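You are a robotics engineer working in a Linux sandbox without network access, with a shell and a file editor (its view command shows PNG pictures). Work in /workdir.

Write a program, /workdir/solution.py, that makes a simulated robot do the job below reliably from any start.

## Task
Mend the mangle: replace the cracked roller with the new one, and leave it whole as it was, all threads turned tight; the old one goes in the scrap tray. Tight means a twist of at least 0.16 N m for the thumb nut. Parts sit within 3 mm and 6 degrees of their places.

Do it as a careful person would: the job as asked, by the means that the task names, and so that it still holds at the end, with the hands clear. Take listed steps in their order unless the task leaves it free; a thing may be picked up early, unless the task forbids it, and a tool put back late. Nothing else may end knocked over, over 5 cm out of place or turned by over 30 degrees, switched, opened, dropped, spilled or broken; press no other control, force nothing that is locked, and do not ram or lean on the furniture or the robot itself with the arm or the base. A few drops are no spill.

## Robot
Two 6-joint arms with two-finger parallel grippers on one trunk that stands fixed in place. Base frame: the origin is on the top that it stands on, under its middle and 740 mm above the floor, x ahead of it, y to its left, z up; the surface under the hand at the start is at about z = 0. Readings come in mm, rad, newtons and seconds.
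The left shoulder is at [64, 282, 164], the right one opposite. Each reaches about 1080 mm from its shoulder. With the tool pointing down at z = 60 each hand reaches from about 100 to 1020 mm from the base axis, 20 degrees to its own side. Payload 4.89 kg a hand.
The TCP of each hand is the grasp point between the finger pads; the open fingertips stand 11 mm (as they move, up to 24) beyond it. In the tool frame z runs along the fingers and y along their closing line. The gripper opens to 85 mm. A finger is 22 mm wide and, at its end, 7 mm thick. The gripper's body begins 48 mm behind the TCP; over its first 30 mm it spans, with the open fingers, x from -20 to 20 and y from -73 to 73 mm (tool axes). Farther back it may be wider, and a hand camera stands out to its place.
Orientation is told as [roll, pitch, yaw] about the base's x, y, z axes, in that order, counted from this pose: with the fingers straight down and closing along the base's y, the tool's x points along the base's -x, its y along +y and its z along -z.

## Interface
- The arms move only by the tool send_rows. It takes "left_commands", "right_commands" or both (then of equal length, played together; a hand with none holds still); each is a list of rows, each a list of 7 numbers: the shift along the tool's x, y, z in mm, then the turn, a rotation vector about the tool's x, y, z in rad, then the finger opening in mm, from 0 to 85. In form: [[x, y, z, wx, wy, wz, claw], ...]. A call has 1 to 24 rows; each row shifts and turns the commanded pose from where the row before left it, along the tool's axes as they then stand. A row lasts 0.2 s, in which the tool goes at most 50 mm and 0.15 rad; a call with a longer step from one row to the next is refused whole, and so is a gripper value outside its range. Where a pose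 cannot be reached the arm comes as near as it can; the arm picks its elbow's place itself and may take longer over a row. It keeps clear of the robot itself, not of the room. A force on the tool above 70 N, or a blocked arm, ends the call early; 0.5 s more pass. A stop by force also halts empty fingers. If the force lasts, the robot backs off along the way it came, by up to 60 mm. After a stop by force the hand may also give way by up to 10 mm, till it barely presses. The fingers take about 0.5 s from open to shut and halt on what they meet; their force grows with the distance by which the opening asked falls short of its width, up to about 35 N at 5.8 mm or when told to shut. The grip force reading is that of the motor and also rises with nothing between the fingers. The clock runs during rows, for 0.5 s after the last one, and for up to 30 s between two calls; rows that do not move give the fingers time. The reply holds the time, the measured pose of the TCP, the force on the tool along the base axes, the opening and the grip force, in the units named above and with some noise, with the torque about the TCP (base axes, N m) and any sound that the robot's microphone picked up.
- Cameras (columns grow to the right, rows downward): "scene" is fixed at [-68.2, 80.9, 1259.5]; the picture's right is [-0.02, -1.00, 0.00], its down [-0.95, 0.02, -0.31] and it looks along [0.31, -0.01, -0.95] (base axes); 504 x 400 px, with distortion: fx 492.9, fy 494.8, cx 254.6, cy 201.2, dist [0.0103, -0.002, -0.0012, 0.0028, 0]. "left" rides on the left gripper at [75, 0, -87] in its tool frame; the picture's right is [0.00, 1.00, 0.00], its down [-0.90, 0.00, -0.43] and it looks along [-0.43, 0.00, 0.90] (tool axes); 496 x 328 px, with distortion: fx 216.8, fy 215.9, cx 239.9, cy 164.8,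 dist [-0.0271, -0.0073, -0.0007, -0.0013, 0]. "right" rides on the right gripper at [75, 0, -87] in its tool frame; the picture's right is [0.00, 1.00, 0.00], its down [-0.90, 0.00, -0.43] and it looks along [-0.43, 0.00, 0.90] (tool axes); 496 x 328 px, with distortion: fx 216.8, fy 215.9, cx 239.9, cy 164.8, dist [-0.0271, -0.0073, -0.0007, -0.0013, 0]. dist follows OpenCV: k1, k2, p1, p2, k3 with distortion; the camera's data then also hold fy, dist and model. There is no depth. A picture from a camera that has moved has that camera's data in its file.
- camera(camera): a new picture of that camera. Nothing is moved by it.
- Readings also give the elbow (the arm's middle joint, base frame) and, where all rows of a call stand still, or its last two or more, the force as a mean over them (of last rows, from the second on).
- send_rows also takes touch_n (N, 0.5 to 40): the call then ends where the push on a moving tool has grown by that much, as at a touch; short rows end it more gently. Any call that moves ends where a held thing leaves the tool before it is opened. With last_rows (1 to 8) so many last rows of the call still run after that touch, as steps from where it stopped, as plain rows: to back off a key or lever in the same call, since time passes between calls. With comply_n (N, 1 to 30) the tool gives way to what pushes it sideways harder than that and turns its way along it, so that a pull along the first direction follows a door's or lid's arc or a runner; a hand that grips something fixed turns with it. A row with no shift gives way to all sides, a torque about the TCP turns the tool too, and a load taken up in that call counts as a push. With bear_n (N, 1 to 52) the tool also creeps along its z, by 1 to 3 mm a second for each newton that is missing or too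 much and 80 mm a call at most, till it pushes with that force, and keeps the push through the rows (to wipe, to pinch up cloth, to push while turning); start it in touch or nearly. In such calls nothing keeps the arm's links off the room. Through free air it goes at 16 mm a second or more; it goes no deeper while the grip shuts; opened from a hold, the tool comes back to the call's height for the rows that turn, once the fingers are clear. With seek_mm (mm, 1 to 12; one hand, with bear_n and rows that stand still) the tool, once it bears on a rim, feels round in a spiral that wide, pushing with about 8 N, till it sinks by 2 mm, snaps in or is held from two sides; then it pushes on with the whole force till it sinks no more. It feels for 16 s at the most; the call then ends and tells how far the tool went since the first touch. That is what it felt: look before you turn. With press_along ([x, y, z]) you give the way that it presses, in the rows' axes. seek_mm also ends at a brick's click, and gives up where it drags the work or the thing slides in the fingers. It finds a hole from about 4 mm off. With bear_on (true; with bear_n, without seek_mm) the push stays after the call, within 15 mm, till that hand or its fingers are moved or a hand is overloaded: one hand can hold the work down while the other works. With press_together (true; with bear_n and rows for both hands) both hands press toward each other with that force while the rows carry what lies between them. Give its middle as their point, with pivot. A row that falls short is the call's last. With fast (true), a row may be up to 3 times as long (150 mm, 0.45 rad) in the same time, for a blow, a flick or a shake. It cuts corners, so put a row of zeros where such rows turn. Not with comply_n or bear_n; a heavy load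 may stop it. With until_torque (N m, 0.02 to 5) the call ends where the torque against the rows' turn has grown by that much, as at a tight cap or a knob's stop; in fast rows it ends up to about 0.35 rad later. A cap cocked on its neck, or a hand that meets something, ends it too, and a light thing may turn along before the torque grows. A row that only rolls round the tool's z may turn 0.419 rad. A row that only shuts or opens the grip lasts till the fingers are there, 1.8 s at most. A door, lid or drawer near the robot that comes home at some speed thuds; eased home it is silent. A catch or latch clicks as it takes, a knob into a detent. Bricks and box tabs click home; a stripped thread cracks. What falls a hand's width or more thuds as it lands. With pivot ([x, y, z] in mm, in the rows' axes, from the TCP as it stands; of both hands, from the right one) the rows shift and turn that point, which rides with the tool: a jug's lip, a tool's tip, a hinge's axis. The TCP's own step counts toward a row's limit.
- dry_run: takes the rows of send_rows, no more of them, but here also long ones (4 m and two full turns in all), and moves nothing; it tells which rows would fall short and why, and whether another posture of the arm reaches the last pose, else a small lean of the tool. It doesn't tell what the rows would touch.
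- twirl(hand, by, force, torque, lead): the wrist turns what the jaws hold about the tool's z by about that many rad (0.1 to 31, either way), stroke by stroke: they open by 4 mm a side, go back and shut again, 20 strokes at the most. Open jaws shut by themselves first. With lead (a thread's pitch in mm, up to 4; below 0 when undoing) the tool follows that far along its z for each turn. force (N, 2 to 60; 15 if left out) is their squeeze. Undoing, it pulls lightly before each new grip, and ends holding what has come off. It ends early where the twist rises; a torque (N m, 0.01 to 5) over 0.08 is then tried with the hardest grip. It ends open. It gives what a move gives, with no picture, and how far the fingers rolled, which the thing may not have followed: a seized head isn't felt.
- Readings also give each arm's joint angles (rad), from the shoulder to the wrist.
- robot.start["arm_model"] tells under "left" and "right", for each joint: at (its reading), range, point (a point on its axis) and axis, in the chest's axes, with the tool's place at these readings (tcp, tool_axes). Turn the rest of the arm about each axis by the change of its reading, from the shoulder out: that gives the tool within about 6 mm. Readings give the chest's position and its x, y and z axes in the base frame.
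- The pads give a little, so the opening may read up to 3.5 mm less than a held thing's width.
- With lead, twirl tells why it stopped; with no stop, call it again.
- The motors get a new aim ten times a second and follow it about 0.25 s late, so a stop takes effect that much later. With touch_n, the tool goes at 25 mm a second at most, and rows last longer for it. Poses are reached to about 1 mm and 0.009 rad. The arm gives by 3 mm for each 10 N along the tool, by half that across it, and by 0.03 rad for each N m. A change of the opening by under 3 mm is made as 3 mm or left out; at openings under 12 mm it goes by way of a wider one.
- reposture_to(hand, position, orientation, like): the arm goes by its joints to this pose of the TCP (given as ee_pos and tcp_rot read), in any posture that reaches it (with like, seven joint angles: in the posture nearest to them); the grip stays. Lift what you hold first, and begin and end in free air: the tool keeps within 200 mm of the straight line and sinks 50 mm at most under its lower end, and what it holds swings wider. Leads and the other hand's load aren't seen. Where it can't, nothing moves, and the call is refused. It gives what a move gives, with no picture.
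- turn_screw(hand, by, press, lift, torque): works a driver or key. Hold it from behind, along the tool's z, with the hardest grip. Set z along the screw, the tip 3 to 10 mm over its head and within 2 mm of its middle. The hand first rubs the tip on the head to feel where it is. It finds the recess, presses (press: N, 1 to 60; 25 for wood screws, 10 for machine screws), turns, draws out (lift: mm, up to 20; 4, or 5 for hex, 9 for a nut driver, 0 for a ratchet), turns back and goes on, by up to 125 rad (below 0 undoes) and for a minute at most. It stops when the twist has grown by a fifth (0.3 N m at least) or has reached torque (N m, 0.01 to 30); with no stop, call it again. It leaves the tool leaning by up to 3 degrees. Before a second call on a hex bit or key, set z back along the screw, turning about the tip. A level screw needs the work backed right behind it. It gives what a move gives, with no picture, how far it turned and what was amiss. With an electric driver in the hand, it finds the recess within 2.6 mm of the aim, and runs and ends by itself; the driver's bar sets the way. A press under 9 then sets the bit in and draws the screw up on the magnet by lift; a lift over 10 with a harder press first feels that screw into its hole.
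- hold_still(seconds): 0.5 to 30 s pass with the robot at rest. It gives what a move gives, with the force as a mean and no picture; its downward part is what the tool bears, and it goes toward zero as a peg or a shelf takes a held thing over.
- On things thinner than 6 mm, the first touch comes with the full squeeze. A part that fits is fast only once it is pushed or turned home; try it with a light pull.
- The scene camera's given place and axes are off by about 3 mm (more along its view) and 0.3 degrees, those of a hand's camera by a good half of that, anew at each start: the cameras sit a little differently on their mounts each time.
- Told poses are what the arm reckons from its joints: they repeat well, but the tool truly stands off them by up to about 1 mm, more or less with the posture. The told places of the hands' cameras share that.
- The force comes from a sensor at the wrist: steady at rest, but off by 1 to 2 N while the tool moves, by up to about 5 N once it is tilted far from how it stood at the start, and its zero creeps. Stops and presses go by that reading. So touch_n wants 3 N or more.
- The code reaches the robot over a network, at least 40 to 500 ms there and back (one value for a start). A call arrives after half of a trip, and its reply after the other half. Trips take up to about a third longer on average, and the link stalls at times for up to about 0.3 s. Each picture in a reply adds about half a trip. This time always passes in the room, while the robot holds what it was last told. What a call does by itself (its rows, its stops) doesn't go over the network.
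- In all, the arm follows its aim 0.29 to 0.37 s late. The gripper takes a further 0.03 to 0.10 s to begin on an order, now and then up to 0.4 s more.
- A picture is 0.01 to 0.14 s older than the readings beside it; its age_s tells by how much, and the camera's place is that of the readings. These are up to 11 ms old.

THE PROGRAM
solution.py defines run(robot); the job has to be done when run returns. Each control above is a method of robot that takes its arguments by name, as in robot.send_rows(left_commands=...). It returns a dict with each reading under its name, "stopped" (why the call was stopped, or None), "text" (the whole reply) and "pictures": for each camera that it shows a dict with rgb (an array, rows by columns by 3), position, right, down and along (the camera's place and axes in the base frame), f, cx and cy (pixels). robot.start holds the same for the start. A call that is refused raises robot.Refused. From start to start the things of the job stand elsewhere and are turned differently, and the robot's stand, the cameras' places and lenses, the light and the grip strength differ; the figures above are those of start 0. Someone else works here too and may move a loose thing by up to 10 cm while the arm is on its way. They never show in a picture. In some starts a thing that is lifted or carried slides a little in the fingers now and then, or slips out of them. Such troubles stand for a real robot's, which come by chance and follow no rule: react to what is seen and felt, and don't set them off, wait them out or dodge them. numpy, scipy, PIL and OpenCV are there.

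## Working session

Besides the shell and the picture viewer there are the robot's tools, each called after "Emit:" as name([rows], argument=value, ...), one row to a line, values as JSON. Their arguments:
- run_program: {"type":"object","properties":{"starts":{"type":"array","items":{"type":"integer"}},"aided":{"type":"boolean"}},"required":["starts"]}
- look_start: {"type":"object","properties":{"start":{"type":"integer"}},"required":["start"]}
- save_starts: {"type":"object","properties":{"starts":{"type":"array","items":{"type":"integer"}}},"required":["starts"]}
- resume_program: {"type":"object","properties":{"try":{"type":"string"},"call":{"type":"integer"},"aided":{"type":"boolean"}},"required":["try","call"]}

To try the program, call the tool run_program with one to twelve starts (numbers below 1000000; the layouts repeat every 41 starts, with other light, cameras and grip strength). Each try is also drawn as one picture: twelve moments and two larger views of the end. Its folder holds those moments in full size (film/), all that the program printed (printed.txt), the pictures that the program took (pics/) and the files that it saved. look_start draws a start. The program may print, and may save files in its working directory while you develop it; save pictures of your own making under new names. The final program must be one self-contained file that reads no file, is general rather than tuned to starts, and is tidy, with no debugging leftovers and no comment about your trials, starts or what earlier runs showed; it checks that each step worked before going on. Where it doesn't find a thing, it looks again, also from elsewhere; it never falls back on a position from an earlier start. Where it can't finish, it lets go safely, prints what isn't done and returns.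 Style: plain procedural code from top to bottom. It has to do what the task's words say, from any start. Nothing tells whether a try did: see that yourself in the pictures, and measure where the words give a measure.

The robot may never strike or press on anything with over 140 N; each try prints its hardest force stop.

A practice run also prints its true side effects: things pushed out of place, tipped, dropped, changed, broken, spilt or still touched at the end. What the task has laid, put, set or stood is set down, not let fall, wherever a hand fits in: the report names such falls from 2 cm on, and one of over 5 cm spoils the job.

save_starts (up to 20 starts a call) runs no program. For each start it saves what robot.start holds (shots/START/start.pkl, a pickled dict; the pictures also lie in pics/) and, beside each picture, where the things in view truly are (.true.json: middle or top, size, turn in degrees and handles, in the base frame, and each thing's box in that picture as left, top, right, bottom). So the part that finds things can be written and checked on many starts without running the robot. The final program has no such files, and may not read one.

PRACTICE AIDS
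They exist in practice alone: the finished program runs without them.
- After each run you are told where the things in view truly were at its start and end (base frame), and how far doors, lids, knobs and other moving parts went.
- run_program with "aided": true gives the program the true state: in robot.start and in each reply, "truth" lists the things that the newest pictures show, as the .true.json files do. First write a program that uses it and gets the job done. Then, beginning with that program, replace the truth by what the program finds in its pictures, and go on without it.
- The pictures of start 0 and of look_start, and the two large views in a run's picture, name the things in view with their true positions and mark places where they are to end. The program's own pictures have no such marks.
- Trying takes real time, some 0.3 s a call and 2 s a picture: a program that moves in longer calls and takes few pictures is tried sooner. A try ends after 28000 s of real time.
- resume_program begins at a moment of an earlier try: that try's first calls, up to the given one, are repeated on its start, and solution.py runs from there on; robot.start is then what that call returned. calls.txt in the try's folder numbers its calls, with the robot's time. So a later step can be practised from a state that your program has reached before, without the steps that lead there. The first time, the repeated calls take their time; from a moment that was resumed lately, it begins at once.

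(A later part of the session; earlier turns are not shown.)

```bash
cd /workdir/dev && cat core.py && diff old/v24/job.py job.py; cat /tmp/x.py
```

```text
"""Mends the mangle: takes off the nuts, the yoke and the blocks, swaps the roller and builds it up again."""
import itertools

import cv2
import numpy as np
from scipy.spatial.distance import cdist
from scipy.spatial.transform import Rotation

PI = np.pi
ORIGIN = np.zeros(3)
X, Y, Z = np.eye(3)
HANDS = ('right', 'left')

# The mangle's frame: u across it, v along its rollers, z up from the table. Heights are those of the parts' middles.
ROD_V, BLOCK_V = 137.0, 100.0
ROLLER_Z, BLOCK_Z, YOKE_Z, NUT_Z, LOOSE_NUT_Z = 130.0, 166.0, 201.0, 217.0, 225.0
PLATE_TOP, TRAY_FLOOR = 12.0, 4.0
THREAD_PITCH = 1.25
TIGHT_TWIST, FINAL_TWIST = 0.16, 0.42

ROLL_LIMIT = 3.04
NEAREST_X = -40.0

world = {}


class Stuck(Exception):
    """A step of the job could not be finished."""


class Dropped(Exception):
    """The thing in the hand has slipped out."""


# ---------------------------------------------------------------- geometry

def spin(vector):
    return Rotation.from_rotvec(vector).as_matrix()


def wrap(angle):
    return (angle + PI) % (2 * PI) - PI


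def heading(yaw):
    return np.array([np.cos(yaw), np.sin(yaw), 0.0])


def bearing(vector):
    return np.arctan2(vector[1], vector[0])


def apart(a, b):
    """Distance between two points as seen from above."""
    return np.linalg.norm(a[:2] - b[:2])


def tool_axes(yaw, pitch=0.0, roll=0.0):
    """Tool axes for fingers down and the camera looking along yaw."""
    return Rotation.from_euler('xyz', [roll, pitch, yaw]).as_matrix() @ np.diag([-1.0, 1.0, -1.0])


def on_mangle(u, v, z):
    return world['origin'] + spin(Z * world['yaw']) @ np.array([u, v, z], float)


def box(centre, R, size):
    return np.asarray(centre, float), R, np.asarray(size, float) / 2


def drum_boxes(centre, R, diameter, length):
    """Four boxes that make up a drum along R's z."""
    return [box(centre, R @ spin(Z * eighth * PI / 4), (diameter, 0.42 * diameter, length)) for eighth in range(4)]


def corners(solid):
    centre, R, half = solid
    return centre + (half * np.array(list(np.ndindex(2, 2, 2))) * 2 - half) @ R.T


def stack(boxes):
    return [np.array(column) for column in zip(*boxes)]


def placed(spheres, p, R):
    """Spheres (x, y, z, radius) taken from their own axes to a pose."""
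    return np.c_[p + spheres[:, :3] @ R.T, spheres[:, 3]]


def gap(spheres, stacked):
    """Least distance between any of the spheres and any of the stacked boxes."""
    centres, axes, halves = stacked
    over = np.abs((spheres[:, :3] - centres[:, None]) @ axes) - halves[:, None]
    return (np.linalg.norm(np.maximum(over, 0), axis=2) + np.minimum(over.max(axis=2), 0) - spheres[:, 3]).min()


def spacing(first, second):
    """Least distance between two sets of spheres."""
    return (cdist(first[:, :3], second[:, :3]) - first[:, 3:] - second[:, 3]).min()


def lowest(spheres):
    return (spheres[:, 2] - spheres[:, 3]).min()


# ---------------------------------------------------------------- the robot's shape

def other(hand):
    return HANDS[1 - HANDS.index(hand)]


def ready_pose(hand):
    """High over the table, looking down."""
    return np.array([320.0, 260.0 if hand == 'left' else -260.0, 480.0]), tool_axes(0)


def standby_pose(hand):
    """Raised upright, out of the other arm's way."""
    side = 1 if hand == 'left' else -1
    return np.array([350.0, side * 98.0, 1000.0]), tool_axes(-side * PI / 6, -PI / 2 + 0.1)


def tip_reach(opening):
    """How far the fingertips stand beyond the TCP."""
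    return np.sqrt(57.15 ** 2 - (opening / 2 - 4.9) ** 2) - 32.8


def arm_posture(hand, p, R):
    """Swing, wrist roll and link spheres (ten a link, from the shoulder out) for a pose; None if out of reach."""
    side = 1.0 if hand == 'right' else -1.0
    shoulder = world['shoulder'][hand]
    wrist = p - 242 * R[:, 2]
    if apart(wrist, shoulder) < 170:
        return None
    swing = bearing(wrist - shoulder) - side * np.arcsin(134 / apart(wrist, shoulder))
    out, inward = heading(swing), side * heading(swing + PI / 2)
    last = side * np.cross(R[:, 2], inward)
    last /= np.linalg.norm(last)
    fore = wrist - 100 * last - 127 * inward
    far, high = (fore - shoulder) @ out, fore[2] - shoulder[2]
    span = np.hypot(far, high)
    if not 162 < span < 812:
        return None
    rise = np.arctan2(high, far) + np.arccos((425 ** 2 + span ** 2 - 392 ** 2) / (850 * span))
    elbow = shoulder + 425 * (np.cos(rise) * out + np.sin(rise) * Z)
    roll = np.arctan2(np.cross(R[:, 0], last) @ R[:, 2], -R[:, 0] @ last)
    starts = [shoulder, shoulder + 138 * inward, elbow, elbow, fore - 15 * inward, wrist - 100 * last, wrist]
    ends = [shoulder + 150 * inward, elbow + 138 * inward, elbow + 150 * inward, fore, fore + 127 * inward, wrist,
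            p - 115 * R[:, 2]]
    centres = np.linspace(starts, ends, 10, axis=1).reshape(-1, 3)
    return swing, roll, np.c_[centres, np.repeat([66, 50, 64, 48, 46, 46, 43], 10)]


def hand_spheres(p, R, opening):
    half, tip = opening / 2, tip_reach(opening)
    finger = [(half + 3.5, tip - 4, 4, 7), (half + 5, tip - 13, 6, 5), (half + 7, tip - 25, 8, 3),
              (half + 13, tip - 42, 13, 6), (half / 2 + 34, tip - 60, 16, 4), (48, -75, 20, 0)]
    fingers = [(sx * x, sy * y, z, r) for y, z, r, x in finger for sx in (-1, 1) for sy in (-1, 1)]
    return placed(np.array(fingers + [(0, 0, -84, 38), (45, 0, -118, 22), (82, 0, -102, 28)]), p, R)


def clearance(hand, p, R, jaw, stacked, carried=None):
    """The least room round the arm, the hand and the spheres that it carries; far below zero if out of reach."""
    posture = arm_posture(hand, p, R)
    if posture is None or abs(posture[1]) > ROLL_LIMIT:
        return -100.0
    arm, bare = posture[2], hand_spheres(p, R, jaw)
    if lowest(bare) < 0.5:
        return -50.0
    tool = bare if carried is None else np.vstack([bare, placed(carried, p, R)])
    return min(gap(tool, stacked), gap(arm, stacked) - 6, lowest(arm) - 10, 7 + 100 * (ROLL_LIMIT - abs(posture[1])),
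               spacing(np.vstack([arm[40:], bare]), world['feet']) - 15, spacing(tool, world['feet']) + 6,
               spacing(np.vstack([arm[40:], tool]), arm[:20]) - 22,
               spacing(np.vstack([arm, tool]), world['resting'][other(hand)]) - 15)


# ---------------------------------------------------------------- moving

def reading(hand, name):
    return world['reply'][hand + '_' + name]


def measured(hand):
    roll, pitch, yaw = reading(hand, 'tcp_rot')
    return np.array(reading(hand, 'ee_pos'), float), tool_axes(yaw, pitch, roll)


def force(hand):
    return np.array(world['reply'].get(hand + '_mean force', reading(hand, 'wrist_force')), float)


def wrist_roll(hand):
    """The last joint, counted as a turn about the tool's z."""
    return reading(hand, 'joint angles')[6] * (1 if hand == 'right' else -1)


def still_rows(jaw, count=2):
    return [[0, 0, 0, 0, 0, 0, jaw]] * count


def roll_rows(angle, jaw, advance=0.0):
    count = int(abs(angle) / 0.415) + 1
    return [[0, 0, advance / count, 0, 0, angle / count, jaw]] * count


def send(hand, rows, **options):
    """Play rows and keep track of the commanded pose. Returns whether they ran to their end."""
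    for first in range(0, len(rows), 24):
        part = [[float(value) for value in row] for row in rows[first:first + 24]]
        world['reply'] = world['robot'].send_rows(**{hand + '_commands': part}, **options)
        world['jaw'][hand] = part[-1][6]
        p, R = world['aim'][hand]
        for row in part:
            p, R = p + R @ row[:3], R @ spin(row[3:6])
        at, axes = measured(hand)
        astray = np.linalg.norm(at - p) > 12 or Rotation.from_matrix(axes.T @ R).magnitude() > 0.15
        ended = bool(world['reply']['stopped']) or astray
        world['aim'][hand] = (at, axes) if ended or 'bear_n' in options else (p, R)
        if world['load'] and reading(hand, 'opening') < 8:
            raise Dropped
        if ended:
            return False
    return True


def touched():
    """Whether the last call was ended by a touch."""
    return bool(world['reply']['stopped'])


def set_jaw(hand, jaw):
    send(hand, still_rows(jaw))


def path(hand, start, goal, step):
    """Poses along a straight line, turning the way that the last joint's range allows."""
    (p0, R0), (p1, R1) = start, goal
    first, last = arm_posture(hand, p0, R0), arm_posture(hand, p1, R1)
    turn = wrap(bearing(R1[:, 1]) - bearing(R0[:, 1]))
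    if first and last:
        allowed = (last[0] - first[0]) - (last[1] - first[1])
        turn += 2 * PI * np.round((allowed - turn) / (2 * PI))
    lean = Rotation.from_matrix((spin(Z * turn) @ R0).T @ R1).as_rotvec()
    count = int(max(np.linalg.norm(p1 - p0) / step, (abs(turn) + np.linalg.norm(lean)) / 0.148)) + 1
    return [(p0 + t * (p1 - p0), spin(Z * turn * t) @ R0 @ spin(lean * t)) for t in np.linspace(0, 1, count + 1)]


def move(hand, p, R=None, jaw=None, step=45.0, pause=0, **options):
    start = world['aim'][hand]
    jaw = world['jaw'][hand] if jaw is None else jaw
    poses = path(hand, start, (p, start[1] if R is None else R), step)
    rows = [[*(Ra.T @ (pb - pa)), *Rotation.from_matrix(Ra.T @ Rb).as_rotvec(), jaw]
            for (pa, Ra), (pb, Rb) in zip(poses, poses[1:])]
    return send(hand, rows + still_rows(jaw, pause), **options)


def move_exactly(hand, p, R=None, jaw=None, step=25.0, within=0.5):
    """In free air: go to the pose, and take out what the measured pose is still off."""
    R = world['aim'][hand][1] if R is None else R
    for _ in range(3):
        if not move(hand, p, R, jaw, step, pause=2):
            return False
        at, axes = world['aim'][hand] = measured(hand)
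        if np.linalg.norm(at - p) < within and Rotation.from_matrix(axes.T @ R).magnitude() < within / 80:
            break
    return np.linalg.norm(at - p) < 3
54a55,65
> def fit_held(view, slides, shifts=(0,), tilts=(0,)):
>     """The held thing's best fit, given that it may have slid down, shifted lengthwise and tilted by these amounts."""
>     load = world['load']
>     thing, (p, R) = load['thing'], measured(load['hand'])
>     centre, axes = p + R @ load['offset'], R @ load['turn']
>     slack = np.array([1.5, 0.3, 4, 0, 0.05, 0.01] if is_long(thing) else [2, 0.3, 4, 0, 0.005, 0.005])
>     starts = [(centre - slide * Z + shift * turned[:, 0], turned)
>               for turned in [axes @ spin(tilt * Y) for tilt in tilts] for slide in slides for shift in shifts]
>     return max((fit_pose([view], thing['model'], start, slack) for start in starts), key=lambda fit: fit[1])
> 
> 
59,61c70,72
<     slack = np.array([1.5, 0.3, 4, 0, 0.05, 0.01] if is_long(thing) else [2, 0.3, 4, 0, 0.005, 0.005])
<     (q, Q), share = max((fit_pose([view], thing['model'], (p + R @ load['offset'] - slide * Z, R @ load['turn']), slack)
<                          for slide in (0, -5, 5, 10, 15, 20)), key=lambda fit: fit[1])
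---
>     (q, Q), share = fit_held(view, (0, -5, 5, 10, 15, 20))
>     if share < 0.3 and is_long(thing):
>         (q, Q), share = fit_held(view, (0, 10), range(-96, 97, 12), (0, -0.15, 0.15, -0.3, 0.3))
77a89,90
>         if load['turn'][:, 0] @ load['level'][:, 0] < np.cos(0.15):
>             break
97c110
<     p = centre - R @ load['level'].T @ load['offset']
---
>     p = centre - R @ load['turn'].T @ load['offset']
111c124
<     thing.update(at=at, pose=thing['seat'] if at == 'seat' else (p + R @ load['offset'], R @ load['level']))
---
>     thing.update(at=at, pose=thing['seat'] if at == 'seat' else (p + R @ load['offset'], R @ load['turn']))
124c137
<             tool = R @ load['level'].T
---
>             tool = R @ load['turn'].T
143c156
<         thing.update(at=None, pose=(centre, R @ load['level']))
---
>         thing.update(at=None, pose=(centre, R @ load['turn']))


def resumed(robot, ox, oy, leaflet=None):
    """Rebuild the world in a resumed try."""
    world.update(robot=robot, reply=robot.start, main=HANDS[0], busy='right', load=None, bumps=0)
    world.update({'things': [], 'blocked': [], 'looked in vain': [], 'origin': 300 * X})
    world['aim'] = {hand: measured(hand) for hand in HANDS}
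    world['jaw'] = {hand: min(85, reading(hand, 'opening')) for hand in HANDS}
    world['mount'], world['tint'] = {hand: CAMERA_MOUNT for hand in HANDS}, {}
    world['shoulder'] = {'left': np.array([60, 420, 164.]), 'right': np.array([60, -420, 164.])}
    world['feet'] = np.array([(*world['shoulder'][hand][:2], z, 78) for hand in HANDS for z in (0, 50, 100, 160)])
    world['resting'] = {hand: arm_posture(hand, *standby_pose(hand))[2] for hand in HANDS}
    world['fixed'] = world['room'] = [box(*solid) for solid in MAST]
    move('right', np.r_[world['aim']['right'][0][:2], 400])
    views = survey_room()
    o = np.array([ox, oy, 0.])
    world['origin'] = o
    if leaflet:
        R = spin(Z * np.radians(leaflet[2] + 90)); foot = np.r_[leaflet[:2], 0] - R @ (96, 0, 0); width = 430
        world['room'] += [box(foot + R @ (70, 0, 131), R @ spin(Y * 0.46), (8, width, 296)), box(foot + R @ (162, 0, 133), R, (64, width, 266)), box(foot + R @ (115, 0, 40), R, (150, width, 80))]
    rods = [o + (0, s * ROD_V, 0) for s in (-1, 1)]; place_mangle(*rods, (-1,))
    across, along = spin(Z * world['yaw']), spin(Z * (world['yaw'] + PI / 2))
    for side, word, rod in zip((-1, 1), ('right', 'left'), rods):
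        add_thing('nut', f'the {word} nut', (np.r_[rod[:2], LOOSE_NUT_Z], across))
        add_thing('block', f'the {word} block', (on_mangle(0, side * BLOCK_V, BLOCK_Z), along * (side, side, 1)))
    add_thing('yoke', 'the yoke', (on_mangle(0, 0, YOKE_Z), along))
    old = add_thing('old roller', 'the cracked roller', (on_mangle(0, 0, ROLLER_Z), along))
    world['tray'], new = add_thing('tray', 'the scrap tray'), add_thing('new roller', 'the new roller', old['seat'])
    world['tray'].update(pose=(o + (20, -345, 15), UPRIGHT), at='table')
    add_thing('cradle', 'the cradle').update(pose=(o + (10, 330, 13), UPRIGHT), at='table')
    return {thing['name']: thing for thing in world['things']}


def lies(thing, p, yaw=0, rest=UPRIGHT, at='table'):
    thing.update(at=at, pose=(np.array(p, float), spin(Z * np.radians(yaw)) @ rest))


def go_on(robot, done, most=99):
    """Go on with the job's steps from the done-th on."""
    things = {thing['name']: thing for thing in world['things']}
    nuts, blocks = ['the right nut', 'the left nut'], ['the right block', 'the left block']
    steps = [step for nut in nuts for step in ((nut, 'unscrewed'), (nut, 'table'))]
    steps += [(name, 'table') for name in ['the yoke'] + blocks] + [('the cracked roller', 'tray')]
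    steps += [(name, 'seat') for name in ['the new roller'] + blocks + ['the yoke']]
    steps += [step for nut in nuts for step in ((nut, 'seat'), (nut, 'tightened'))]
    try:
        for name, goal in steps[done:done + most]:
            DBG['done'] = steps.index((name, goal))
            if goal == 'unscrewed': unscrew(things[name])
            elif goal == 'tightened': print(name, tighten(things[name]))
< truncated lines 356-364 >
...Oom5lM3MZ+6ifnUTcynbmI+dRPzqZuYT93EfOom5lM3MZ+6ifnUTcynbmI+dRPzqZuYT93EfGq/P+U6XsmnWl7Jp1peyadaXsmnWl7Jp1peyadaXsmnWl7Jp1peyadaXsmnWl7Jp1peyadaXsmnWl7Jp8j2V0XzSj5F1l+cyOdA89bP6PoZllfyqZZX8imyPVXRvJJPtbyST7W8kk+R7W+C5pV8quWVfKrllXyq5ZV8quWVfKrllXyq5ZV8quWVfKrllXyq5ZV8quWVfJoxb78/1fKkfGq/P9XypHxqvz/V8qR8ar8/1fKkfGq/P9XypHxqvz/V8qR8ar8/1fKkfGq/P0W2H5lP7fenyPqR+dR+f6rlreXo+hmWJ+VT+/0psj3IfGq/P9XypHxqvz9Fth+ZT+33p1qelE/t96danpRP7fenWp6UT+33p1qelE/t96danpRP7fenGfOOwHyxWGmrpsKrxwX4476FvL6qjOb9C3P1Ux9s09VfFM0f8/PZ0HxwTls/cBzEF0XzfUX/oHmj/9G8cX2xPCfaAyfaAyfaAyfaAyfaA8Bp62c0Hm0PnGgPnGgPHGUPbmJ8cBPjg5sYH2z1a+zBTYwPbmJ8sNcPHAfxGntwE+ODvf/RPNEecPHBTYwPbmJ8sNWPtgdcfHAT44O9fkbj0faAiw/2/kfzKHsINVb4xj/PRuPt9XNi/Rnzgfo5qj2RRN5ef8btsdefMe+OYsT5ekacr2fE+XpGnK9nxPl6RpyvZ8T5ekacr2fE+XpGnK9nxPl6RpyvZ8T5ekacr2fE+XpGnK9nxPl6RpyvZ8T5eqUcXT/D8sT5ekacr2fE+XpGnK9nxPl6RpyvZ8T5ekacr2fE+XpGnK9nxPl6RpyvZ8T5ekacr2fE+XpGnK9nxPl6Rpyvp+VTBzGfOoj51EHMpw5iPnUQ86mDmE8dxHzqIOZTBzGfOoj51EHMpw5iPnUQ86mDmE8dxHzqIOZTBzGfOoj51EHMpw5iPnUQ86mDmE8dxHzqIOZTBzGfOoj51EHMpw5iPnUQ86mDmE8dxHzqIOZTBzGfOoj51EHMpw5iPnUQ86mDmE/t96dcxxPn69V8quWJ8/VqPtXyxPl6NZ9qeeJ8vZpPtTxxvl7Np1qeOF+v5lMtT5yvV/Mpsv3o+Xo1nyLrR8/Xq/lUy1vL0fUzLE+cr1fzKbI96Pl6NZ9qeeJ8vZpPke1Hz9er+VTLE+fr1Xyq5Ynz9Wo+1fLE+Xo1n2p54ny9mk+1PHG+Xs2nGfP2+1MtT3yenJZP7fenWp74PDktn9rvT7U88XlyWj61359qeeLz5LR8ar8/1fLE58lp+dR+f4psD/p5clo+td+fannrZ3T9DMsTnyen5VP7/amWJz5PTsun9vtTZPvRz5PT8qn9/lTLE58np+VT+/2plic+T07Lp/b7Uy1PfJ6clk/t96cZ8+7AfDHyeQbJI59nkDzyeQalfu3zDJJHPs8g+eCctn7gOIjXPs8geeTzDJJHPs8geeTzLSaPfb5F8kR7wD7fotSPtgfs8y2SD85p62c0Hm0P2OdbJE+0B9zzLQ5ifHAQ44ODGB9s9Wufh5Q88nlIyQfntPUDx0G89nlIySOfh5Q88nlIyRPtAft8rOSJ9oB9PlapH20P2OdjJR+c09bPaDzaHrDPx0qeaA/a+NApYdyJZeXM5+XU+V9Vlzgcv3b0HvBCJJrP0/tAq2L1B6D51sW2zJv2Tj807239uTtV+qJ5b+21Bq3sg+b951u6N5qv4DvhRc+j+T7e7tkS0hPN+5pffk53NO+rfl62bmjev7m7oPkR/gvwHJo/d2dtk91XOqB5v32ea4/m91zxXbC2aL7OoPLeK9YazS/1nwBD80X8BtcMzfu7p2MjNL/ehyfUQfORvtNtVQHNu2v5OignmueCZ1h+hGgPmt8kzhfN3xf9ieZLiOuF5pcLe0DztY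S9ofldwp7RfGfhL2j+vPBHNG/4O5r3b+4uaN6IV2jeiIdovpeIt2jeiOdo3sgXaN7IR2jeyHdovo3Ip2g+r8jXaN7QA2je0BtUnis817QHzQP6BOQBfQLygD4BeUCfgDygT0Ae0CcgD+gTkAf0CcgD+gTk/Ztdn4A8oE9AHtAnIA/oE5AH9AnIA/oE5AF9AvKAPgF5QJ+APKBPQB7QJyAP6BOQB/QJyAP6BOQBfQLygD4BeUCfgDygT0Ae0CcgD+gTkAf0CcgD+gTkAX0C8v7Nrk9AHtAnIA/oE5AH9AnIA/oE5AF9AvKAPgF5QJ+APKBPQB7QJyAP6BOQB/SJjhfliPfprPpEz1v1iZ636hM9b9Unet6qT5DnK/WJnrfqEz1v1Sd63qpP9LxVnyDfl5T6RM9b9Ymet+oTPW/VJ3reqk/0vFWf6HmrPtHzVn2i5636RM9b9Ymet+oTPW/VJ3reqk8Q9mPRJ3reqk/0vFWf6HmrPtHzVn2i5636RM9b9Ymet+oTPW/VJ2h/R/P+TeoTdLxC81Z9ouet+gQdz9G8VZ+g8xGat+oTPW/VJ3reqk/QegDNW/UJmucKzzXtQfOAPgF5QJ+APKBPQB7QJyAP6BOQB/QJyAP6BOQBfQLygD4Bef9m1ycgD+gTkAf0CcgD+gTkAX0C8oA+AXlAn4A8oE9AHtAnIA/oE5AH9AnIA/oE5AF9AvKAPgF5QJ+APKBPQB7QJyAP6BOQB/QJyAP6BOQBfQLygD4BeUCfgLx/s+sTkAf0CcgD+gTkAX0C8oA+AXlAn4A8oE9AHtAnIA/oE5AH9AnIA/oE5AF9AvL+zXyejeHX/xF8BJbnxPo5sX6m1M9xvKxfx3Ni/ZxYv2gPDyc+LxpOfF40nPi8aDjxedFw4vOi4QCnrZ/ReOzzouHE50XDic+LhmPXSzT4f54fRtbPaPx/2PPD7sD8O229RHR8kDxtvUR0fJA8bb1EdHxQ62c0HrteIjo+SJ62XiI6Phj8P+tnIutnNP4/Z/1MZXzJ4NDzX1peGV/S8sr4kpZXxpe0vDK+pOWV8SUtr4wvaXllfEnLK+NLWl4ZX9Ly/i0wvqTllfElLa+ML2l5ZXxJyyvjS1peGV/S8sr4kpZXxpe0vDK+pOWV8SUtr4wvaXllfEnLK+NLWl4ZX9LyyviSllfGl7S8Mr6k5ZXxJS2vjC9peWV8Scsr40taXhlf0vLK+JKW92+B8SUtr4wvaXllfEnLK+NLWl4ZX9LyyviSllfGl7S8Mr6k5ZXxJS2vjC9peWV8Scsr40tYnis817QHzQP6BOQBfQLygD4BeUCfgDygT0Ae0CcgD+gTkAf0CcgD+gTk/Ztdn4A8oE9AHtAnIA/oE5AH9AnIA/oE5AF9AvKAPgF5QJ+APKBPQB7QJyAP6BOQB/QJyAP6BOQBfQLygD4BeUCfgDygT0Ae0CcgD+gTkAf0CcgD+gTkAX0C8v7Nrk9AHtAnIA/oE5AH9AnIA/oE5AF9AvKAPgF5QJ+APKBPQB7QJyAP6BOQB/SJjhflPNzkmaY9aF55v0nLK+83aXnl/SYtr7zfpOWV95u0vPJ+k5ZX3m/S8sr7TVpeeb9Jy/u3wPtNWl55v0nLK+83aXnl/SYtr7zfpOWV95u0vPJ+k5ZX3m/S8sr7TVpeeb9JyyvvN2l55f0mLa+836TllfebtLzyfpOWV95v0vLK+01aXnm/Scsr7zdpeeX9Ji2vvN+k5ZX3m7S88n6TlvdvgfebtLzyfpOWV95v0vLK+01aXnm/Scsr7zdpeeX9Ji2vvN+k5ZX3m7S88n6Tllfeb9LyyvtNWJ4rPNe0B80D+gTkAX0C8oA+AXlAn4A8oE9AHtAnIA/oE5AH9AnIA/oE5P2bXZ+APKBPQB7QJyAP6BOQB/QJyAP6BOQBfQLygD4BeUCfgDygT0Ae0CcgD+gTkAf0CcgD+gTkAX0C8oA+AXlAn4A8oE9AHtAnIA/oE5AH9AnIA/oE5AF9AvL+za5PQB7QJyAP6BOQB/QJyAP6BOQBfQLygD4BeUCfgDygT0Ae0CcgD+gTkAf0Ccj7t8DztCbPrIByXOB5XSzPifVzYv1MqZ/jePT6wJxYPyfWL7h/1h/G1g8cB/H/qesPhxPtIZxoD+FEewgn2kM40R7MeAVtYP3AcRCPfp6caA/hRHsIp/7eOtYeJE98XhRrD0r96OdFsfYg+eCctn7gOIhHPy+KtQfJE58XJdoDOj5Invg8OdEe0PFB8sTnyVlwTls/cBzEo58nJ9oDOj5IXmcPaclp0QuPrhIfXZX6pVVzFXIVjXBMS3MVn5HWNa1aRKaI7BFZpqe5npjVep7lW8ANW37DY/zBHXyvL/e1Pkh7p/lbW2/pa94tVxT371/rwAb7t9piPyqKqX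/31eY90f+a84fOE+qX/9bz9+8vhfN/rr/1/NV+Eecf42LVXT2DBoIsouIS/m9nRpB5rFm+CiKyRiRFlJuRFqwjleOZ2jG+44f+lcnh0B5sfik337AUX96xRCbv92O+3dy4eUtmfHu+zL5vj0lxDR76kbchriGpWRJjBqV5D42PKOAa7hrp/a/pqfmTXTGhSQMTo0aEJidGjU1zzezkWgR/o//HxH5MEt80L8Voch0W/PJlMc2tndVcoE1fbhj2atealIne65orNffwmNGhiQnx8TGJaa48ET9G1IioMSPNlW9ogu+cBw+tntl/6tkGJsZEDUtzDZ3uO/2irmFhzm/9trTU6IkpETldL0U0cU0d2sN3oNExj1c+c+h2X0kGndPAt3Ubyfz7BrHG5Wik7ZyF5Rdc7j0h3fN2z68O3T6z3/QVh/HZaZZD3ZIJ6pzs3us6KD7G1zGpEc0jSvk6xldSwNaajixzRHZ/c1o54s2xE2Ns3tHCOJMiHLpMYmymM5oXczXPoXkxV9MRzYuxqw5oXoyNhaN5MfbWHs2Lsb0wNC/matqieTE22QbNi7HP1mjev7nN3wTU82Ls1onmxVxNczQv5mqeRvNirqYxmhdzNQ3QvJirqYfmxVxNTTQv5moqo3kxV1MOzYu5mkJoXszV3PdgeTFXc9+J5cVcTSGG5cVcTTk0L+ZqKqN5MVdTE82LuZp6aF7M1TRA82KupjGaF3M1T6N5MVfTHM0b/o7m/Zu7JZo34hWaN+IhmhdzNW3RvBHP0byRL9C8kY/QvJHv0LyYq+mI5sVczXNo3tADaN7QG1SeW/kauvag+eD6BOaD6xOYD65PYD64PtGcr02fwHxwfQLzwfUJzAfXJzAfXJ/AvH+z6ROYD65PYD64PoH54PoE5oPrE5gPrk9gPrg+gfng+gTmg+sTmA+uT2A+uD6B+eD6BOaD65MM7CeoPoH54PoE5oPrE5gPrk9gPrg+gfng+gTmg+sTmA+uT2A+uD7R+jua9282faKNV2g+uD6B+eD6RBvP0XxwfaLNR2g+uD6B+eD6BOaD6xOtHkDzwfWJljfKWxh79PiJllf0iZZX9ImWV/SJllf0iZZX9ImWV/SJllf0iZZX9ImWV/SJlvdvAX2i5RV9ouUVfaLlFX2i5RV9ouUVfaLlFX2i5RV9ouUVfaLlFX2i5RV9ouUVfaLlFX2i5RV9ouUVfaLlFX2i5RV9ouUVfaLlFX2i5RV9ouUVfaLlFX2i5RV9ouX9W0CfaHlFn2h5RZ9oeUWfaHlFn2h5RZ9oeUWfaHlFn2h5RZ9oeUWfaHlFn2h5RZ9geW7l0eMnWj64PkGPn2j54PoEPX6i5YPrE/T4iZYPrk/Q4ydaPrg+QY+faPng+gQ9fqLlg+sT9PiJlg+uT9DjJ1o+uD5Bj59o+eD6BD1+ouWD6xP0+ImWD65P0OMnWj64PkGPn2j54PoEPX6i5YPrE/T4iZYPrk/Q4yda3r/Z9Al6/ETLB9cn6PETLR9cn6DHT7R8cH2CHj/R8sH1CXr8RMsH1yfo8RMt79/cXVjl9vMrtZ9v5g1Tz5ibcpyXH35227Cz255G89uH+Q5ojObFfzRE8+G+5ld6Es1X8p9vLTS/zd/+Kmi+nb895dH8Dn/9xYh8djRvLdfzXNTPiO1H8x1E/xDrr4Lmq4nri+bF9XoSzYv/aIjmhf00RvOGf6F5Yc/NsTwn+jsn+jsn+rtRjvZ3TvR3TvR3TvR3TvR3TvR3TvR3pVzPE/2dE/2dE/2dE/2dE/2dE/3dKEf7Oyf6Oyf6Oyf6u5Lfa2h5q7/reau/63nxH6a/63mrv+t5q7/reau/63mrv+t5q79j+exo3lqu563+jm4/mrf6O7b+Kmje6u/Y6/Ukmhf/Yfo71n4ao3mrv2PtuTmW50R/50R/50R/N8rR/s6J/s6J/s6J/s6J/s6J/s6J/q6U63miv3Oiv3Oiv3Oiv3Oiv3OivxvlaH/nRH/nRH/nRH83uBash3+rqvDKcW71+YoKaF7UXxLLc2J7OLE9HNkebm2/tj2SR7ZHqR/dHmz/SJ7YHm3/+M2sku35Xmap77HNb8bDbM/3anjb870gL7ZOaF74ie35XpAX5xuB5oXf2p7v1dSPf14a6E8Nj39eWmy2/gR5oD9BHuhPkAf6U1O/bf6UQbzSn0jeNn8K8mKT/anllf7U8kp/anmlP5H14+ejgf7U8Pj5aLHZ+hPkgf4EeaA/QR7oT03726t6m1nL1ePaq3pbyyt6W8uLvdTbWl7R21pe0dtaXtHbWl7R21pe0dtIPjuat37W84reRranGJpX9Day/ipoXtHbWl7R21pe7KXe1vKK3tbyit7W8orezpi3319reZK/2++vtbz4D6S/2++vtTzJ3+3311qe5O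/2+2sknx3NW8v1PMnf7ffXWp7k7/b7ay1P8nf7/bWWF/+B9Hf7/bWWJ/m7/f46Y96e37mOJ42n2fO7lhd75HiaPb9redJ4mj2/a3nSeJo9vyP57Gje+lnPk8bT7Pldy5PG0+z5XcuTxtPs+V3Liz1yPM2e37U8aTzNnt8z5v8ZP9fy/4yfo9qP5v8ZP8+Y/786fu4IjEd9PrKM9/+a8djH+J7+8dXyaF7UXxzNH/DzOdB8cE5bP3AcxBdH80b/oPn9ov+xPCdeL068Xpx4vTjxegGctn5G49HXixOvF0ddr8fmR1DX6zEedb1s9Wuu12M86nrZ5oOgDawfOA7iNdfL3j9onni9cP71GE+8Xjj/eownXi+A09bPaDz6euH86zFed72M8WqjHD3/heaFDratJwDyYuuE5r8T8wVo3piPQPPGfAeaB/qTZ1y/rT9BHuhPkBebrT9BHuhPkAf6E+SB/gR5pT8NDm2fWl7pTy0vNtmfWl7pTy2v9KeWV/pTywP9yTOu39afIA/0J8iLzdafIA/0J8gD/QnyQH9m3H7787HMCtjuL9TnY7U8cTzfKEeP56vPx2p54ni++nyslieO56vPxyL57GjeWq7nieP56vOxWp44nq8+H6vlieP56vOxWl78B3o8X30+VssTx/PV52Mz5h3taf7u5Ynz9TR/d5jxHD1fT/N3L0+cr6f5u5cnztfT/F3y2dG89bOeJ87X0/zdyxPn62n+7uWJ8/U0fw/YJ5onztfT/F3aM3q+/p/3XzT8P++/oNqP5v95/yVj/v/q+y/2/K7lifP1NH+353ctT5yvp/m7Pb9reeJ8Pc3f7fldy1s/63nifD3N3+35HVk/er6e5u/2/K7lxR49X0/zd3t+1/L/u++/IMerJY8cr1bq145XSx45Xi354Jy2fuA4iNeOV0seOV4teeT8gslj5xckT7xe2PkFyROvF8Bp62c0Hn29sPMLkkfOt5o8dn5c8sj5VqV+7Xyr5JHzrZIPzmnrB46DeO18q+SR862SJ14v7Py45InXCzs/Lnni9QI4bf2MxqOvF3Z+XPK66+X/xbL/rp/QPHLYu8V3ET/OtvUZ40fainL17+InBKv/d/6EYpX2XD3P/1/OHzpPqF9oPyFpa04F7v8JSd/P7uXE/Iij+a6Z8hOURcTP9iGOZ2rH+n8EckLgRyCf8f8S4tA+vh8xFD+DGPgVyNy+Hzs0fyww41+A9NfNzF+ATDa+tsb/i1+AjEnNER2fMDAuZlBav7TU/PEJCd7/DI0dHjoqKna470/ZExJjh3j/Ez6bLFFjJ7rXJzLHjRW7w+u/Y9qYv/NSs0TFDkvz/V5iZriCIqGbO1TYOZqFtv9wwLH23dnAgftKv5YrWdsdrtWbjp06edDZZMDelGHPp3uurOrZKLHPQE/F2ApVE7yfn4o4/+69kwc91Se1jC41vrczqvbm0h2jIz0DT6bfDY+OdHa4OnX573+ne0R3pGaNjxmcrDOS8yniarl7iT17RdvMKX8Pr1q+wjaP+InJ884Gz+yclWvBVWfNQ3MOvTd3g3NNh16/jNt21bmn+PoHhU7/4PnUv0/33Pth69Wj69y7avi5nUYzU1KzDI0aLbo0jLUVpj70fa9hhrEeok0pqdmGJaQMT9b1e4ve838eVaob8yTWefGtqFPOeW93quGp04PrTqjlsoXlPt95e0+nEb/tu/PjNc+Wm48+HTTrrOdikbN///13urNr6ehXQ2Mu70l7f9iaUx3v7km5WrD61JhrLf5sFvaZjxt354rvOMMM/W2HG1l959XMy253ZffrfvDi6rwONnlAzOlN0T21jTxW8bXT4+MbOi93mBhd+uI1z4nU1DafzDzryd1n/M++Rn52f+3Zau2fdFZbm+/VJUOqODu+XuSbhq5snm9K/TbYx8X2eG+U9zin2etZk2NFj2bQ3jKpmQc3TJs1U/wtiyu0U6dO4d4u+dv/T4TDW9Ws1nnZhTYt3vxtaIvFuxcJ2wl+iYZe9H6PFw+ZP6AFX/5SiztLVvjxlNScSa6ElPhBMYm6C2yGNX/cbj5O5OkJg/zVaLrdPNQf0luPY48f6u2MwTExwVwlZ0RW4wdQM5lRIPDtliDk7saClxsCCyzvrSkfZCs3TwH6fmu5/fut5fbvt5YHvt8f/3IkxiR5LWcIdKnamj3Gc9p7zOx0UWNnlqff9kvbvmnPZhQse/j1HmNt5cU+Gn5k2OZnWcueww4NHz7GVl6+eJUPKs1uyR4u3f2Fc8ZoW3mvXz5qtH1fU/bhD/m+CHlzlK08/q3qWSqPrs8SKvU/eGFHiq085856Kyt3qcSqx753YMtXybZyd+zI87nefOS8+O5fn7/0a5KtnO2u1rXt8ZL89VudPu+exV4+5tfGc8Om1+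bPN3ljf+UyibbyX3KXG5R1Xnnes9S7s177RCn3Xtnvb5459sqdajxyXPqN135K5K/VulZzd7+hsjz22qEVL9eqx2PPPNlrafYk3mD/tH09nxghy38aUKPHiXMNeFLTZM/Sakm85Kiid48WSJLl/U/MzFPy1SZ8wtJtVZaFJ/G/K6+pFOYYJcvPtL28t3/rZnz6H/dfXhafxC+datjdc2OMLO/+0bNjVt9twV/p0+zusrlJ/PC0z15qcmG8LP+lWNfid7u15K99NLHv8k1JfEuj7lvf/+pFWb668+RbxWu35m+V4p8uP+49/tbIm4UvuGV59OxNR5pmf5a/My5zzdfvJHHPF0/n6tx7iizfdOPdRakfN2UVa1cYfmz4eKW8M9u/scygP+Lrs+9HJg5bOWOcrXzHwWIDjzWvxBZv+yQ+8c2xtvLQ9JXpAx796ezysFB8651jbOXnl/U9euOPkjwPGxhX5PhoW/mBbzsfXr60Nt83devQn38dZSs/vGXnkvOlm/BJB7MM3ZbFXr7jfvihxKFO/nT+7rEzyqTYyjs/8duLU75rzW93Xe3q1SjZVt72k8ZLDmVpx99dfGdI9U5q/3XW9F87tqPyG2V27W/Lxhyrl/j81nF837ryNztNe0mWp264fe+b4t7zSHKOOvf7WH54aq5vO26eKsub88U/dDvc3evHncbFNB/Lj0fd5B2+nybLr3/d7MBRd2826qO+L15zj+Hftvh2fUSuGbL89es/bGrfqD/7ol/clKR9o/kPpffOC280U5ZXyfxJhx+To9gTmcZN/yPXaH7p/vox7aNmyfJJ+YrsfeLLgSx59czZkzuN4tdOzYts9/JsWX66xOBG/aoPZgfCFs/NuSCF39oypl3YzjmyvG6lHRuWvuRiZa+umf/K6WT+4JXIem1/TpXla4tmvnI6MZZ913Z02zfXpSjlYWzngH0P6492sV03c2/dd1g9Powd3jAz/9zxQ9jy5SueuHozyVZ+7nZE+SuTBrMJYfVTQ4rby28+U6Bhm6kxrO+tffcbNU+0lWedebztGzMHseav9455IWqkrbz48YW9/0gdyMq0u/6Ve/oIW3mNMr3je7waze79nGlih+cTbOXNB5eZtGlhFNvWrHrPxSuH2cqf2/TDq3mWRrJRr3au++PVOHL5t1UbTP5qRyRbP3Jn3ifPxPH9f6wrsOOZl2X5wDemj1h8OpKd6VLh10kH4nhaTPpv1RcFyq8VOzOg371Ilq/+nM+PbovjUccaH132W6B81Nzaz1UsGsWche6sLrsmjtdt9uK7+cLmynJH9sktrjSIYiNv9Z0SvyCO/7lmX+qkNwLlsyeerP1+1yi26vi+AR9PjuNfhOSLv/l7oLzw3aplU0ZGsa+31Hkm94g4vnh894iBnV+R5a/Hj8/bbF4Uy7lgcane/eP4oEvLapxaHyiv+tPRh473o1jTJMf9dR3i+Gvrb05d5ZiHK3c/yzqt//h06YYD2fy1B5dnih/KNyRu+TnTvVdkeXL8+q2Ndw5iV7+d3/KFObE8NG3y3l2/BsqX1lv4SpcWg1nrfH0vfbDRxRd/2Pn10T8EyvfemRwX/6nXflnlOfm/GMLzn35ibP2TgfJfdgwPm9Eult1J+q2u68pgPv3+b92vHwiU55/4QsW3jgxlHddtP7k352D+qOSeeut3B8obtWz3966u8WzNGffY0tVieHKzl/MO3BIo75ut0dnTp4exv/KFl0sJG8Sv9u37S9l1gfIpB8tvv9U3gfVsWfjTo4MH8ugXa372zbJAeQa6MqjOUcWlqKczS+iZyh6cbM8Kb71cu33fsbbyc++UmHxrw7Psdv3l1QakjLGVd8qyZu/VF1uyE1s6V0yZO9pWPm5rdNYv1jVlW+tnKzdn3Shbec/I8dN2danP5m/ZWWIlT7GVx5eqlq//7xVZYv3hhbd/m2wrZysPjSvR5w9n1y0V8h+5lWQrrzfo1+/e31uK169/OufFPPbyyG9aX7uVtw4vtGVOlgeVEm3lnb9a/dGVPBV4g1lfl252SCn35vEiVcadf6JPdZ7i7FH+0bVE1nrKow/OPaZz4ndXzVKzez2+4+6JKp78Sez70os7jXlM5xwdUqhY24cN+B9vd601uV4SWzLq/VaZQgI6p16hR9Wi3mrCn4n+6snWXZNYt68+bzz7MZ0zf9flZhPaN+OTSnRuki05ieWvdb5G4ZsBnXNn8PFOi2+04J8cPdr884VJ7MD0++WWP6Zz3p55rt63ES151mkdW83ansSmXggpXPl4QOd89323jwY/0ZqHNTscFvFtEgtdkZbl+cd0Tr4GB1vfudWGz7oZ3jHfwyQ28dCbE5c9pnPmZuY98oY2Y7OWrRuULWm8Uu69vu9/8/VfB+uz2NJ9B5ROHW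crX7Tjx/d/vFyJtV8W0ufJNWNt5e3adz5QLt3Bqpfe1z1szxhb+fmqKYvXni/Bcy0b+1y/06Nt5U81ndV+eJna/JdSdcKTboyylTe/8faqNj815geW/thmVi57ef/WCyp0berk60stdr5RIcVW7ozYfazugdZ85tKIph82S7aVf3Wn3rzGt8O4q5Sj0aHuav911vRfO3bk7dktt91ry04cKdPpx23j2JDva2aZ/5jOqfF2qVpb63RmZR3zm3j+GMu6pG+bOfMxnRPvGNEkz4/dmat+jvLLW4xlzTO1yj/pMZ2zqce+VgMX9mZbBk3IPXbKGFal8JEFKY/pnDsbS3X6uF1/9ueim7d77B/NQir3Khn/mM4p7djxTq4Xo1jbg4O/r597NPuj8cUV0Y/pnN0bo7d8eHogm/fw7P4CnUaxn9oNr9T7MZ3Tv0e+HVFPDmZna3fZdO3VFHa0z4MNzz2mcxyOHbvzzXGxypH7Xzt4KpntjJ9a93Gd83L8kpQK42NZgesVn1q+JkUpD2OZJy++uPRFF3vYuu2tzIfU48PY6IWLuhSeMoRdXup6J/ZGkq386oaFnjnTBrPjN2cPPlbUXh65J6121lkxbE+7d0ObNEu0lZ86vmDZhNRBbOMbX555PXKkrTz88vxcd18ZyBbdu5mWdfoIW/meh6+OHrYgmmVZVm3F1z0TbOUNQl79+edFUexMu2GFVq8cZitfX2let/5eHbPl3ubpI6/FgeWbgfITiddCSu+MZA9CT4/adCaOPdXxp/yP65xHvN3R016d0zLiz8HpB+LY9tptLDqnWoE1c9K8OmdWSvnn62yPY03yrz7yuM7p2i9T+y5enfPVG23Dhq2JY9t+y2LRORPf7pc9f8MoVuqLuCbvLIhjjb4caNE56x7s/PQLr86JvjOv6tXJceyD9z+Ne1znHA8rNnmGV+dsLLeteI0RcazhvIoWnfPnwsQWbbw651a7szli+8exrSNeykjnMI3OYRqdwzQ6h2l0DtPoHKbROUyjc5hG5zCNzmEancOC6ZyU1GyDY8f4h80zmNgIPjZeQjtmnPtm/jjfKGXrYvmqzXS1kyP6xmePWe7IcDMmITMe5HMbrxCFRrPHWzcjg5Hwilv7TTq3NpFd/+beyU/KR3FxXM9/p7NyVDDOxnzQqIL2rB45v+66xHtWC+st/PyTTIOMs+r4b3VWlYyzCRF7dxvtWR3ecPqL5t6zOnkjdNsne4cYZ+X8tzqrasZZNWPmZ91ZDYg/Ef3cukRWJ/LhyWlZehtn9e9lgXKJYbFn3bRnVf/8vTsPvNcquWuDM59kijTO6oV/q7MyH8hvJM/ufytasJh/q7My/EnuO2nPiqW+HPfc5yPY0ByZPiye2bBAN9Oe1Xvb1rfLU/M357PGWeWKbXn22+dPOec+9XuFU5nDPHmNs5p7qVvW5WH1PLmmLGlx5vlTclZ1a4HCp3zHY87KfJilgrFvqj2rSR1K9nluRjK7tePundtZ/4/PygOcldM4K+e/5qzW9XhiyeYNiSzxfkSrsX8aM7f/8dHi5IWH2XJsTGS1ntlefuyfA4zj/9OjxcX8C8dX8J5VgcpvzGleLsrojf/0aDEj5ds3Nx8cwRp3aRt9+ZFhgf/x0WJ/o5hXNs9KZu+90aVCnof/x2f1bxItgmt2arTI2dy0PKsFvt/c4OQ1Mi1P7Dc1x2j2RuyVT+5W61vAOCve0ziroeWyBp3Vl428+2vtR6+/ecl5T+xl4zp53igW1aql540v/Hun2cgjzSYNXuHlDxv7f0kjq41L3Z83yybZU2YjP7uetf3PD943e9Zp7clAD/4re9Lzu9KTK4we7Oyx9uRRa096/icaqX2iTtna/EsfMdO1rh2z7vU3M4Iz3/0yt+f/nc7K3cc4G/OXfushz+oF61m5J2vP6uCJ5Z+tGR9IaW12jbgy4tf9QGCR5fKzeTxFnhh7PkF7VjvGryrI/zYHXY2NTRJnNVL3fcZjOCMWs8ePw1h8rzb3L341czYjfZ/5Peb3Ir6v1avJmfIucbNbP61a78lsTH5ERmqv2vxlKRfyz7vmfGFd88YfTdrmPB1RspS743fO0X/kXZW1+geeJYl/hHQ8n+68vfVo29x/rPJcGF6h65rY7+RV7XhhTvtR71xDCpXvPjt276tscaJ17mjtWc0t+PB6/ZSXWL2c156Ommw87Pim/qwWGa3uY5yV2Vrjs8csd2S44eIGs56V0bqMzurQ/KRB6/6azF7oczV+zKfGWRnxZuhnwQP941/Ju1q/UoaqmNSsiQkJw3yDgENd3nqGjvf9M9f3zzLfP+t9/3zs++eo75+z3n9iXGvs35Y5IrPoyNABF2PvnKkUyTb133cix5aZ3O9GCTOY36zvzxRPlWUZGzU6zR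WSmj1pYFR8VGLaAu+xrXM6Zl7t6MtAadO9tQ7dmcn7hTu8/6T4LlKd/wXGJz/4')))
    world.update(w, robot=Spy(robot), reply=robot.start)
    world['fixed'] = mangle_boxes((-1,)) + world['room']
    world['aim'] = {hand: measured(hand) for hand in HANDS}
    for thing in world['things']: thing.update(KINDS[thing['kind']])
    t = {thing['name']: thing for thing in world['things']}
    lies(t['the right nut'], (439, -140, 8)); lies(t['the left nut'], (440, -85, 8)); lies(t['the yoke'], (530.3, -80.2, 8), 89.9)
    lies(t['the cracked roller'], (316, -349, 25), at='tray'); t['the new roller'].update(at='seat', pose=t['the new roller']['seat'])
    world['jaw'] = {'left': 85, 'right': 0}; world['busy'] = 'right'
    g = make_grasp(t['the yoke'], 'right', PI / 2, 0, 0, 0, 0, 16); t['the yoke']['at'] = None; world['load'] = dict(g, goal='seat')
    put('right', 'seat'); log('put ended', t['the yoke']['at'], t['the yoke']['pose'][0])
    if t['the yoke']['at'] != 'seat': go_on(robot, 11, 1)
```

```bash
cd /workdir/dev && cat ed.py && cat build.sh && tail -30 ../runs/041*/printed.txt | cut -c1-220; cat dbg.py
```

```text
def sub(f,a,b,n=1):
    s=open('/workdir/dev/'+f).read(); assert s.count(a)>=1,(f,a); open('/workdir/dev/'+f,'w').write(s.replace(a,b) if n==0 else s.replace(a,b,n))
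def func(f,name,new):
    """replace a whole top-level function"""
    import re
    s=open('/workdir/dev/'+f).read(); m=re.search(r'^def '+name+r'\(.*?(?=^\n\n(?:def |# ---|\Z)|\Z)',s,re.S|re.M); assert m,name
    open('/workdir/dev/'+f,'w').write(s[:m.start()]+new.strip('\n')+'\n'+s[m.end():])
#!/bin/bash
cd /workdir/dev
if [ "$1" = final ]; then cat core.py vis.py mod.py find.py plan.py look.py job.py > ../solution.py
else cat core.py vis.py mod.py find.py plan.py look.py job.py dbg.py $1 > ../solution.py; fi
python3 -c "import ast;ast.parse(open('/workdir/solution.py').read())" && wc -l ../solution.py
Traceback (most recent call last):
  File "solution.py", line 1793, in run
    put('right', 'seat'); log('put ended', t['the yoke']['at'], t['the yoke']['pose'][0])
    ~~~^^^^^^^^^^^^^^^^^
  File "solution.py", line 1427, in put
    raise Stuck(f"there is no place for {thing['name']}")
<run_path>.Stuck: there is no place for the yoke


# ======== debugging wrappers (never in the final file)
import pickle, time, traceback, functools
np.set_printoptions(suppress=True, linewidth=200, precision=1)
DBG = {'n': 0, 'truth': None, 'last': {}}
say = print
TRUE_NAME = {'nut': 'thumb nut', 'block': 'bearing block', 'yoke': 'yoke bar', 'old roller': 'cracked roller', 'new roller': 'new roller', 'tray': 'scrap tray', 'cradle': 'roller cradle'}


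def log(*a):
    with open('log.txt', 'a') as f: say(f"{world['reply']['t']:.0f}", *a, file=f)


def print(*a):
    log(*a); say(*a)


def state(hand):
    r = world['reply']; h = hand
    return f"{h[0]} {r[h+'_ee_pos']} {r[h+'_tcp_rot']} F{force(h).round(1).tolist()} T{r[h+'_ft_torque']} op {r[h+'_opening']} " + ' '.join(l for l in r['text'].split('\n') if 'heard' in l)


class Spy:
    def __init__(s, robot): s.r = robot
    def __getattr__(s, n): return getattr(s.r, n)
    def camera(s, camera):
        r = s.r.camera(camera=camera); DBG['n'] += 1; DBG['truth'] = r.get('truth')
        tag = '-'.join(f.name for f in traceback.extract_stack()[-6:-1] if f.name not in ('look', 'inner', 'look_down_on', '_look'))[-40:]
        pickle.dump((dict(r['pictures'][camera]), r.get('truth'), {k: v for k, v in world['reply'].items() if k not in ('pictures', 'truth', 'text', 'arm_model')}), open(f"p{DBG['n']:03d}_{tag.split('-')[-1].replace('_', '')}_{camera}.pkl", 'wb'))
        return r


def true_near(thing, p):
    c = [t for t in DBG['truth'] or [] if t['name'] == TRUE_NAME.get(thing['kind'])]
    return min(c, key=lambda t: np.linalg.norm(np.array(t['centre']) - p)) if c else None


def versus(thing, pose):
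    t = true_near(thing, pose[0])
    s = f"{pose[0]} yaw {np.degrees(bearing(pose[1][:, 0])):.1f} z {pose[1][:, 2].round(1)}"
    return s + (f" | err {pose[0] - t['centre']} tyaw {t['yaw']} tilt {t['tilt']}" if t else ' | no truth')


def wrap_with(name, after=None, before=None):
    f = globals()[name]
    def inner(*a, **k):
        if before: before(*a, **k)
        t0 = time.process_time(); r = f(*a, **k); DBG['dt'] = time.process_time() - t0
        if after: after(r, *a, **k)
        return r
    globals()[name] = inner


def _send(r, hand, rows, **o):
    if not r or o.get('seek_mm') or 'heard' in world['reply']['text']:
        log('  STOP' if not r else '  note', o, (world['reply']['stopped'] or 'none')[:90], state(hand))
        if not world['reply']['stopped'] and not r: log('   TEXT', ' / '.join(l for l in world['reply']['text'].split('\n') if not l.startswith(('left_', 'right_', 'chest', 't:')))[:300])


def _plan(g, thing, goal, failed):
    if not g: log('plan', thing['name'], goal, 'NONE', f"{DBG['dt']:.1f}s"); return
    e = Rotation.from_matrix(g['R'] @ np.diag([-1., 1, -1])).as_euler('xyz', degrees=True)
    log('plan', thing['name'], goal, g['hand'], g['p'], e, 'jaw', round(g['jaw']), 'off', g['offset'], 'way', [w.round().tolist() for w in g['way']], f"{DBG['dt']:.1f}s")


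def _hold(r, hand):
    l = world['load']; p, R = measured(hand); t = true_near(l['thing'], p)
    log(f"  hold p{DBG['n']}", l['thing']['kind'], l['offset'], 'tilt', np.degrees(Rotation.from_matrix(l['level'].T @ l['turn']).as_rotvec()), 'err', (l['offset'] - (t['centre'] - p) @ R) if t else None)


wrap_with('send', _send)
wrap_with('plan', _plan)
wrap_with('check_hold', _hold)
wrap_with('sight', lambda r, views, thing, near: log(f"  sight p{DBG['n']} x{len(views)}", thing['name'], near, '->', versus(thing, r) if r else f'None {true_near(thing, near)}', f"{DBG['dt']:.1f}s"))
wrap_with('trace', lambda r, thing, near: log(f"  trace p{DBG['n']}", thing['name'], near, '->', versus(thing, thing['pose']) + ' ' + thing['at'] + f" axis {thing['pose'][1][:, 0].round(2).tolist()}" if r else f'None {true_near(thing, near)}', f"{DBG['dt']:.1f}s"))
wrap_with('make_out', lambda r, thing, *a, **k: log(f"  make_out p{DBG['n']}", thing['name'], versus(thing, r)))
wrap_with('find_rod', lambda r, p: log(f"  rod p{DBG['n']}", p, '->', r[0]))
wrap_with('take', lambda r, g: log(f"  take p{DBG['n']}", r, versus(g['thing'], g['thing']['pose']) if g['thing']['pose'] is not g['thing']['seat'] else '', state(g['hand'])))
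wrap_with('route', lambda r, hand, s, g, jaw: (r is None or len(r) > 2 or DBG['dt'] > 1.5) and log('  route', hand, s[0], g[0], r and [q[0] for q in r], f"{DBG['dt']:.1f}s"))
wrap_with('fit_in', lambda r, hand, c, R: log('  fit_in', r, held_centre(hand) - c))
wrap_with('lay_down', lambda r, hand, c, R: log('  lay_down', r, c, held_centre(hand) - c))
wrap_with('bring', before=lambda t, g: log('== bring', t['name'], g))
wrap_with('unscrew', lambda r, n: log('== unscrewed', n['name']))
wrap_with('regrip', lambda r, hand, nut, roll, h: log('  regrip', round(h, 1), r, state(hand)))
wrap_with('twist_home', lambda r, hand, nut: log('  twist', r, state(hand)))
wrap_with('note_drop', before=lambda: (log('DROPPED', world['load']['thing']['name'], state(world['load']['hand'])), say('DROPPED', world['load']['thing']['name'])))
wrap_with('survey', lambda r: log('survey', world['origin'], round(world['yaw'], 4), world['main'], 'table', world['table'].tolist(), 'crank', world['fixed'][1][0], 'room', [b[0] for b in world['room']], {n: t['pose'] and t['pose'][0] for n, t in r.items() if t['at'] != 'seat'}))
DBG['done'] = 0
def _done(*a): DBG['done'] += 1
for _n in ('bring', 'unscrew', 'tighten'): wrap_with(_n, _done)
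def _dump(r):
    w = {k: v for k, v in world.items() if k not in ('robot', 'reply')}
    for t in w['things']: t.pop('views', None)
    pickle.dump((w, DBG['done']), open(f"w{world['reply']['t']:.0f}.pkl", 'wb'))
wrap_with('note_drop', _dump)
_run = run


def run(robot):
    try: _run(Spy(robot))
    except Exception:
        log(traceback.format_exc()); say(traceback.format_exc()[-900:])
```

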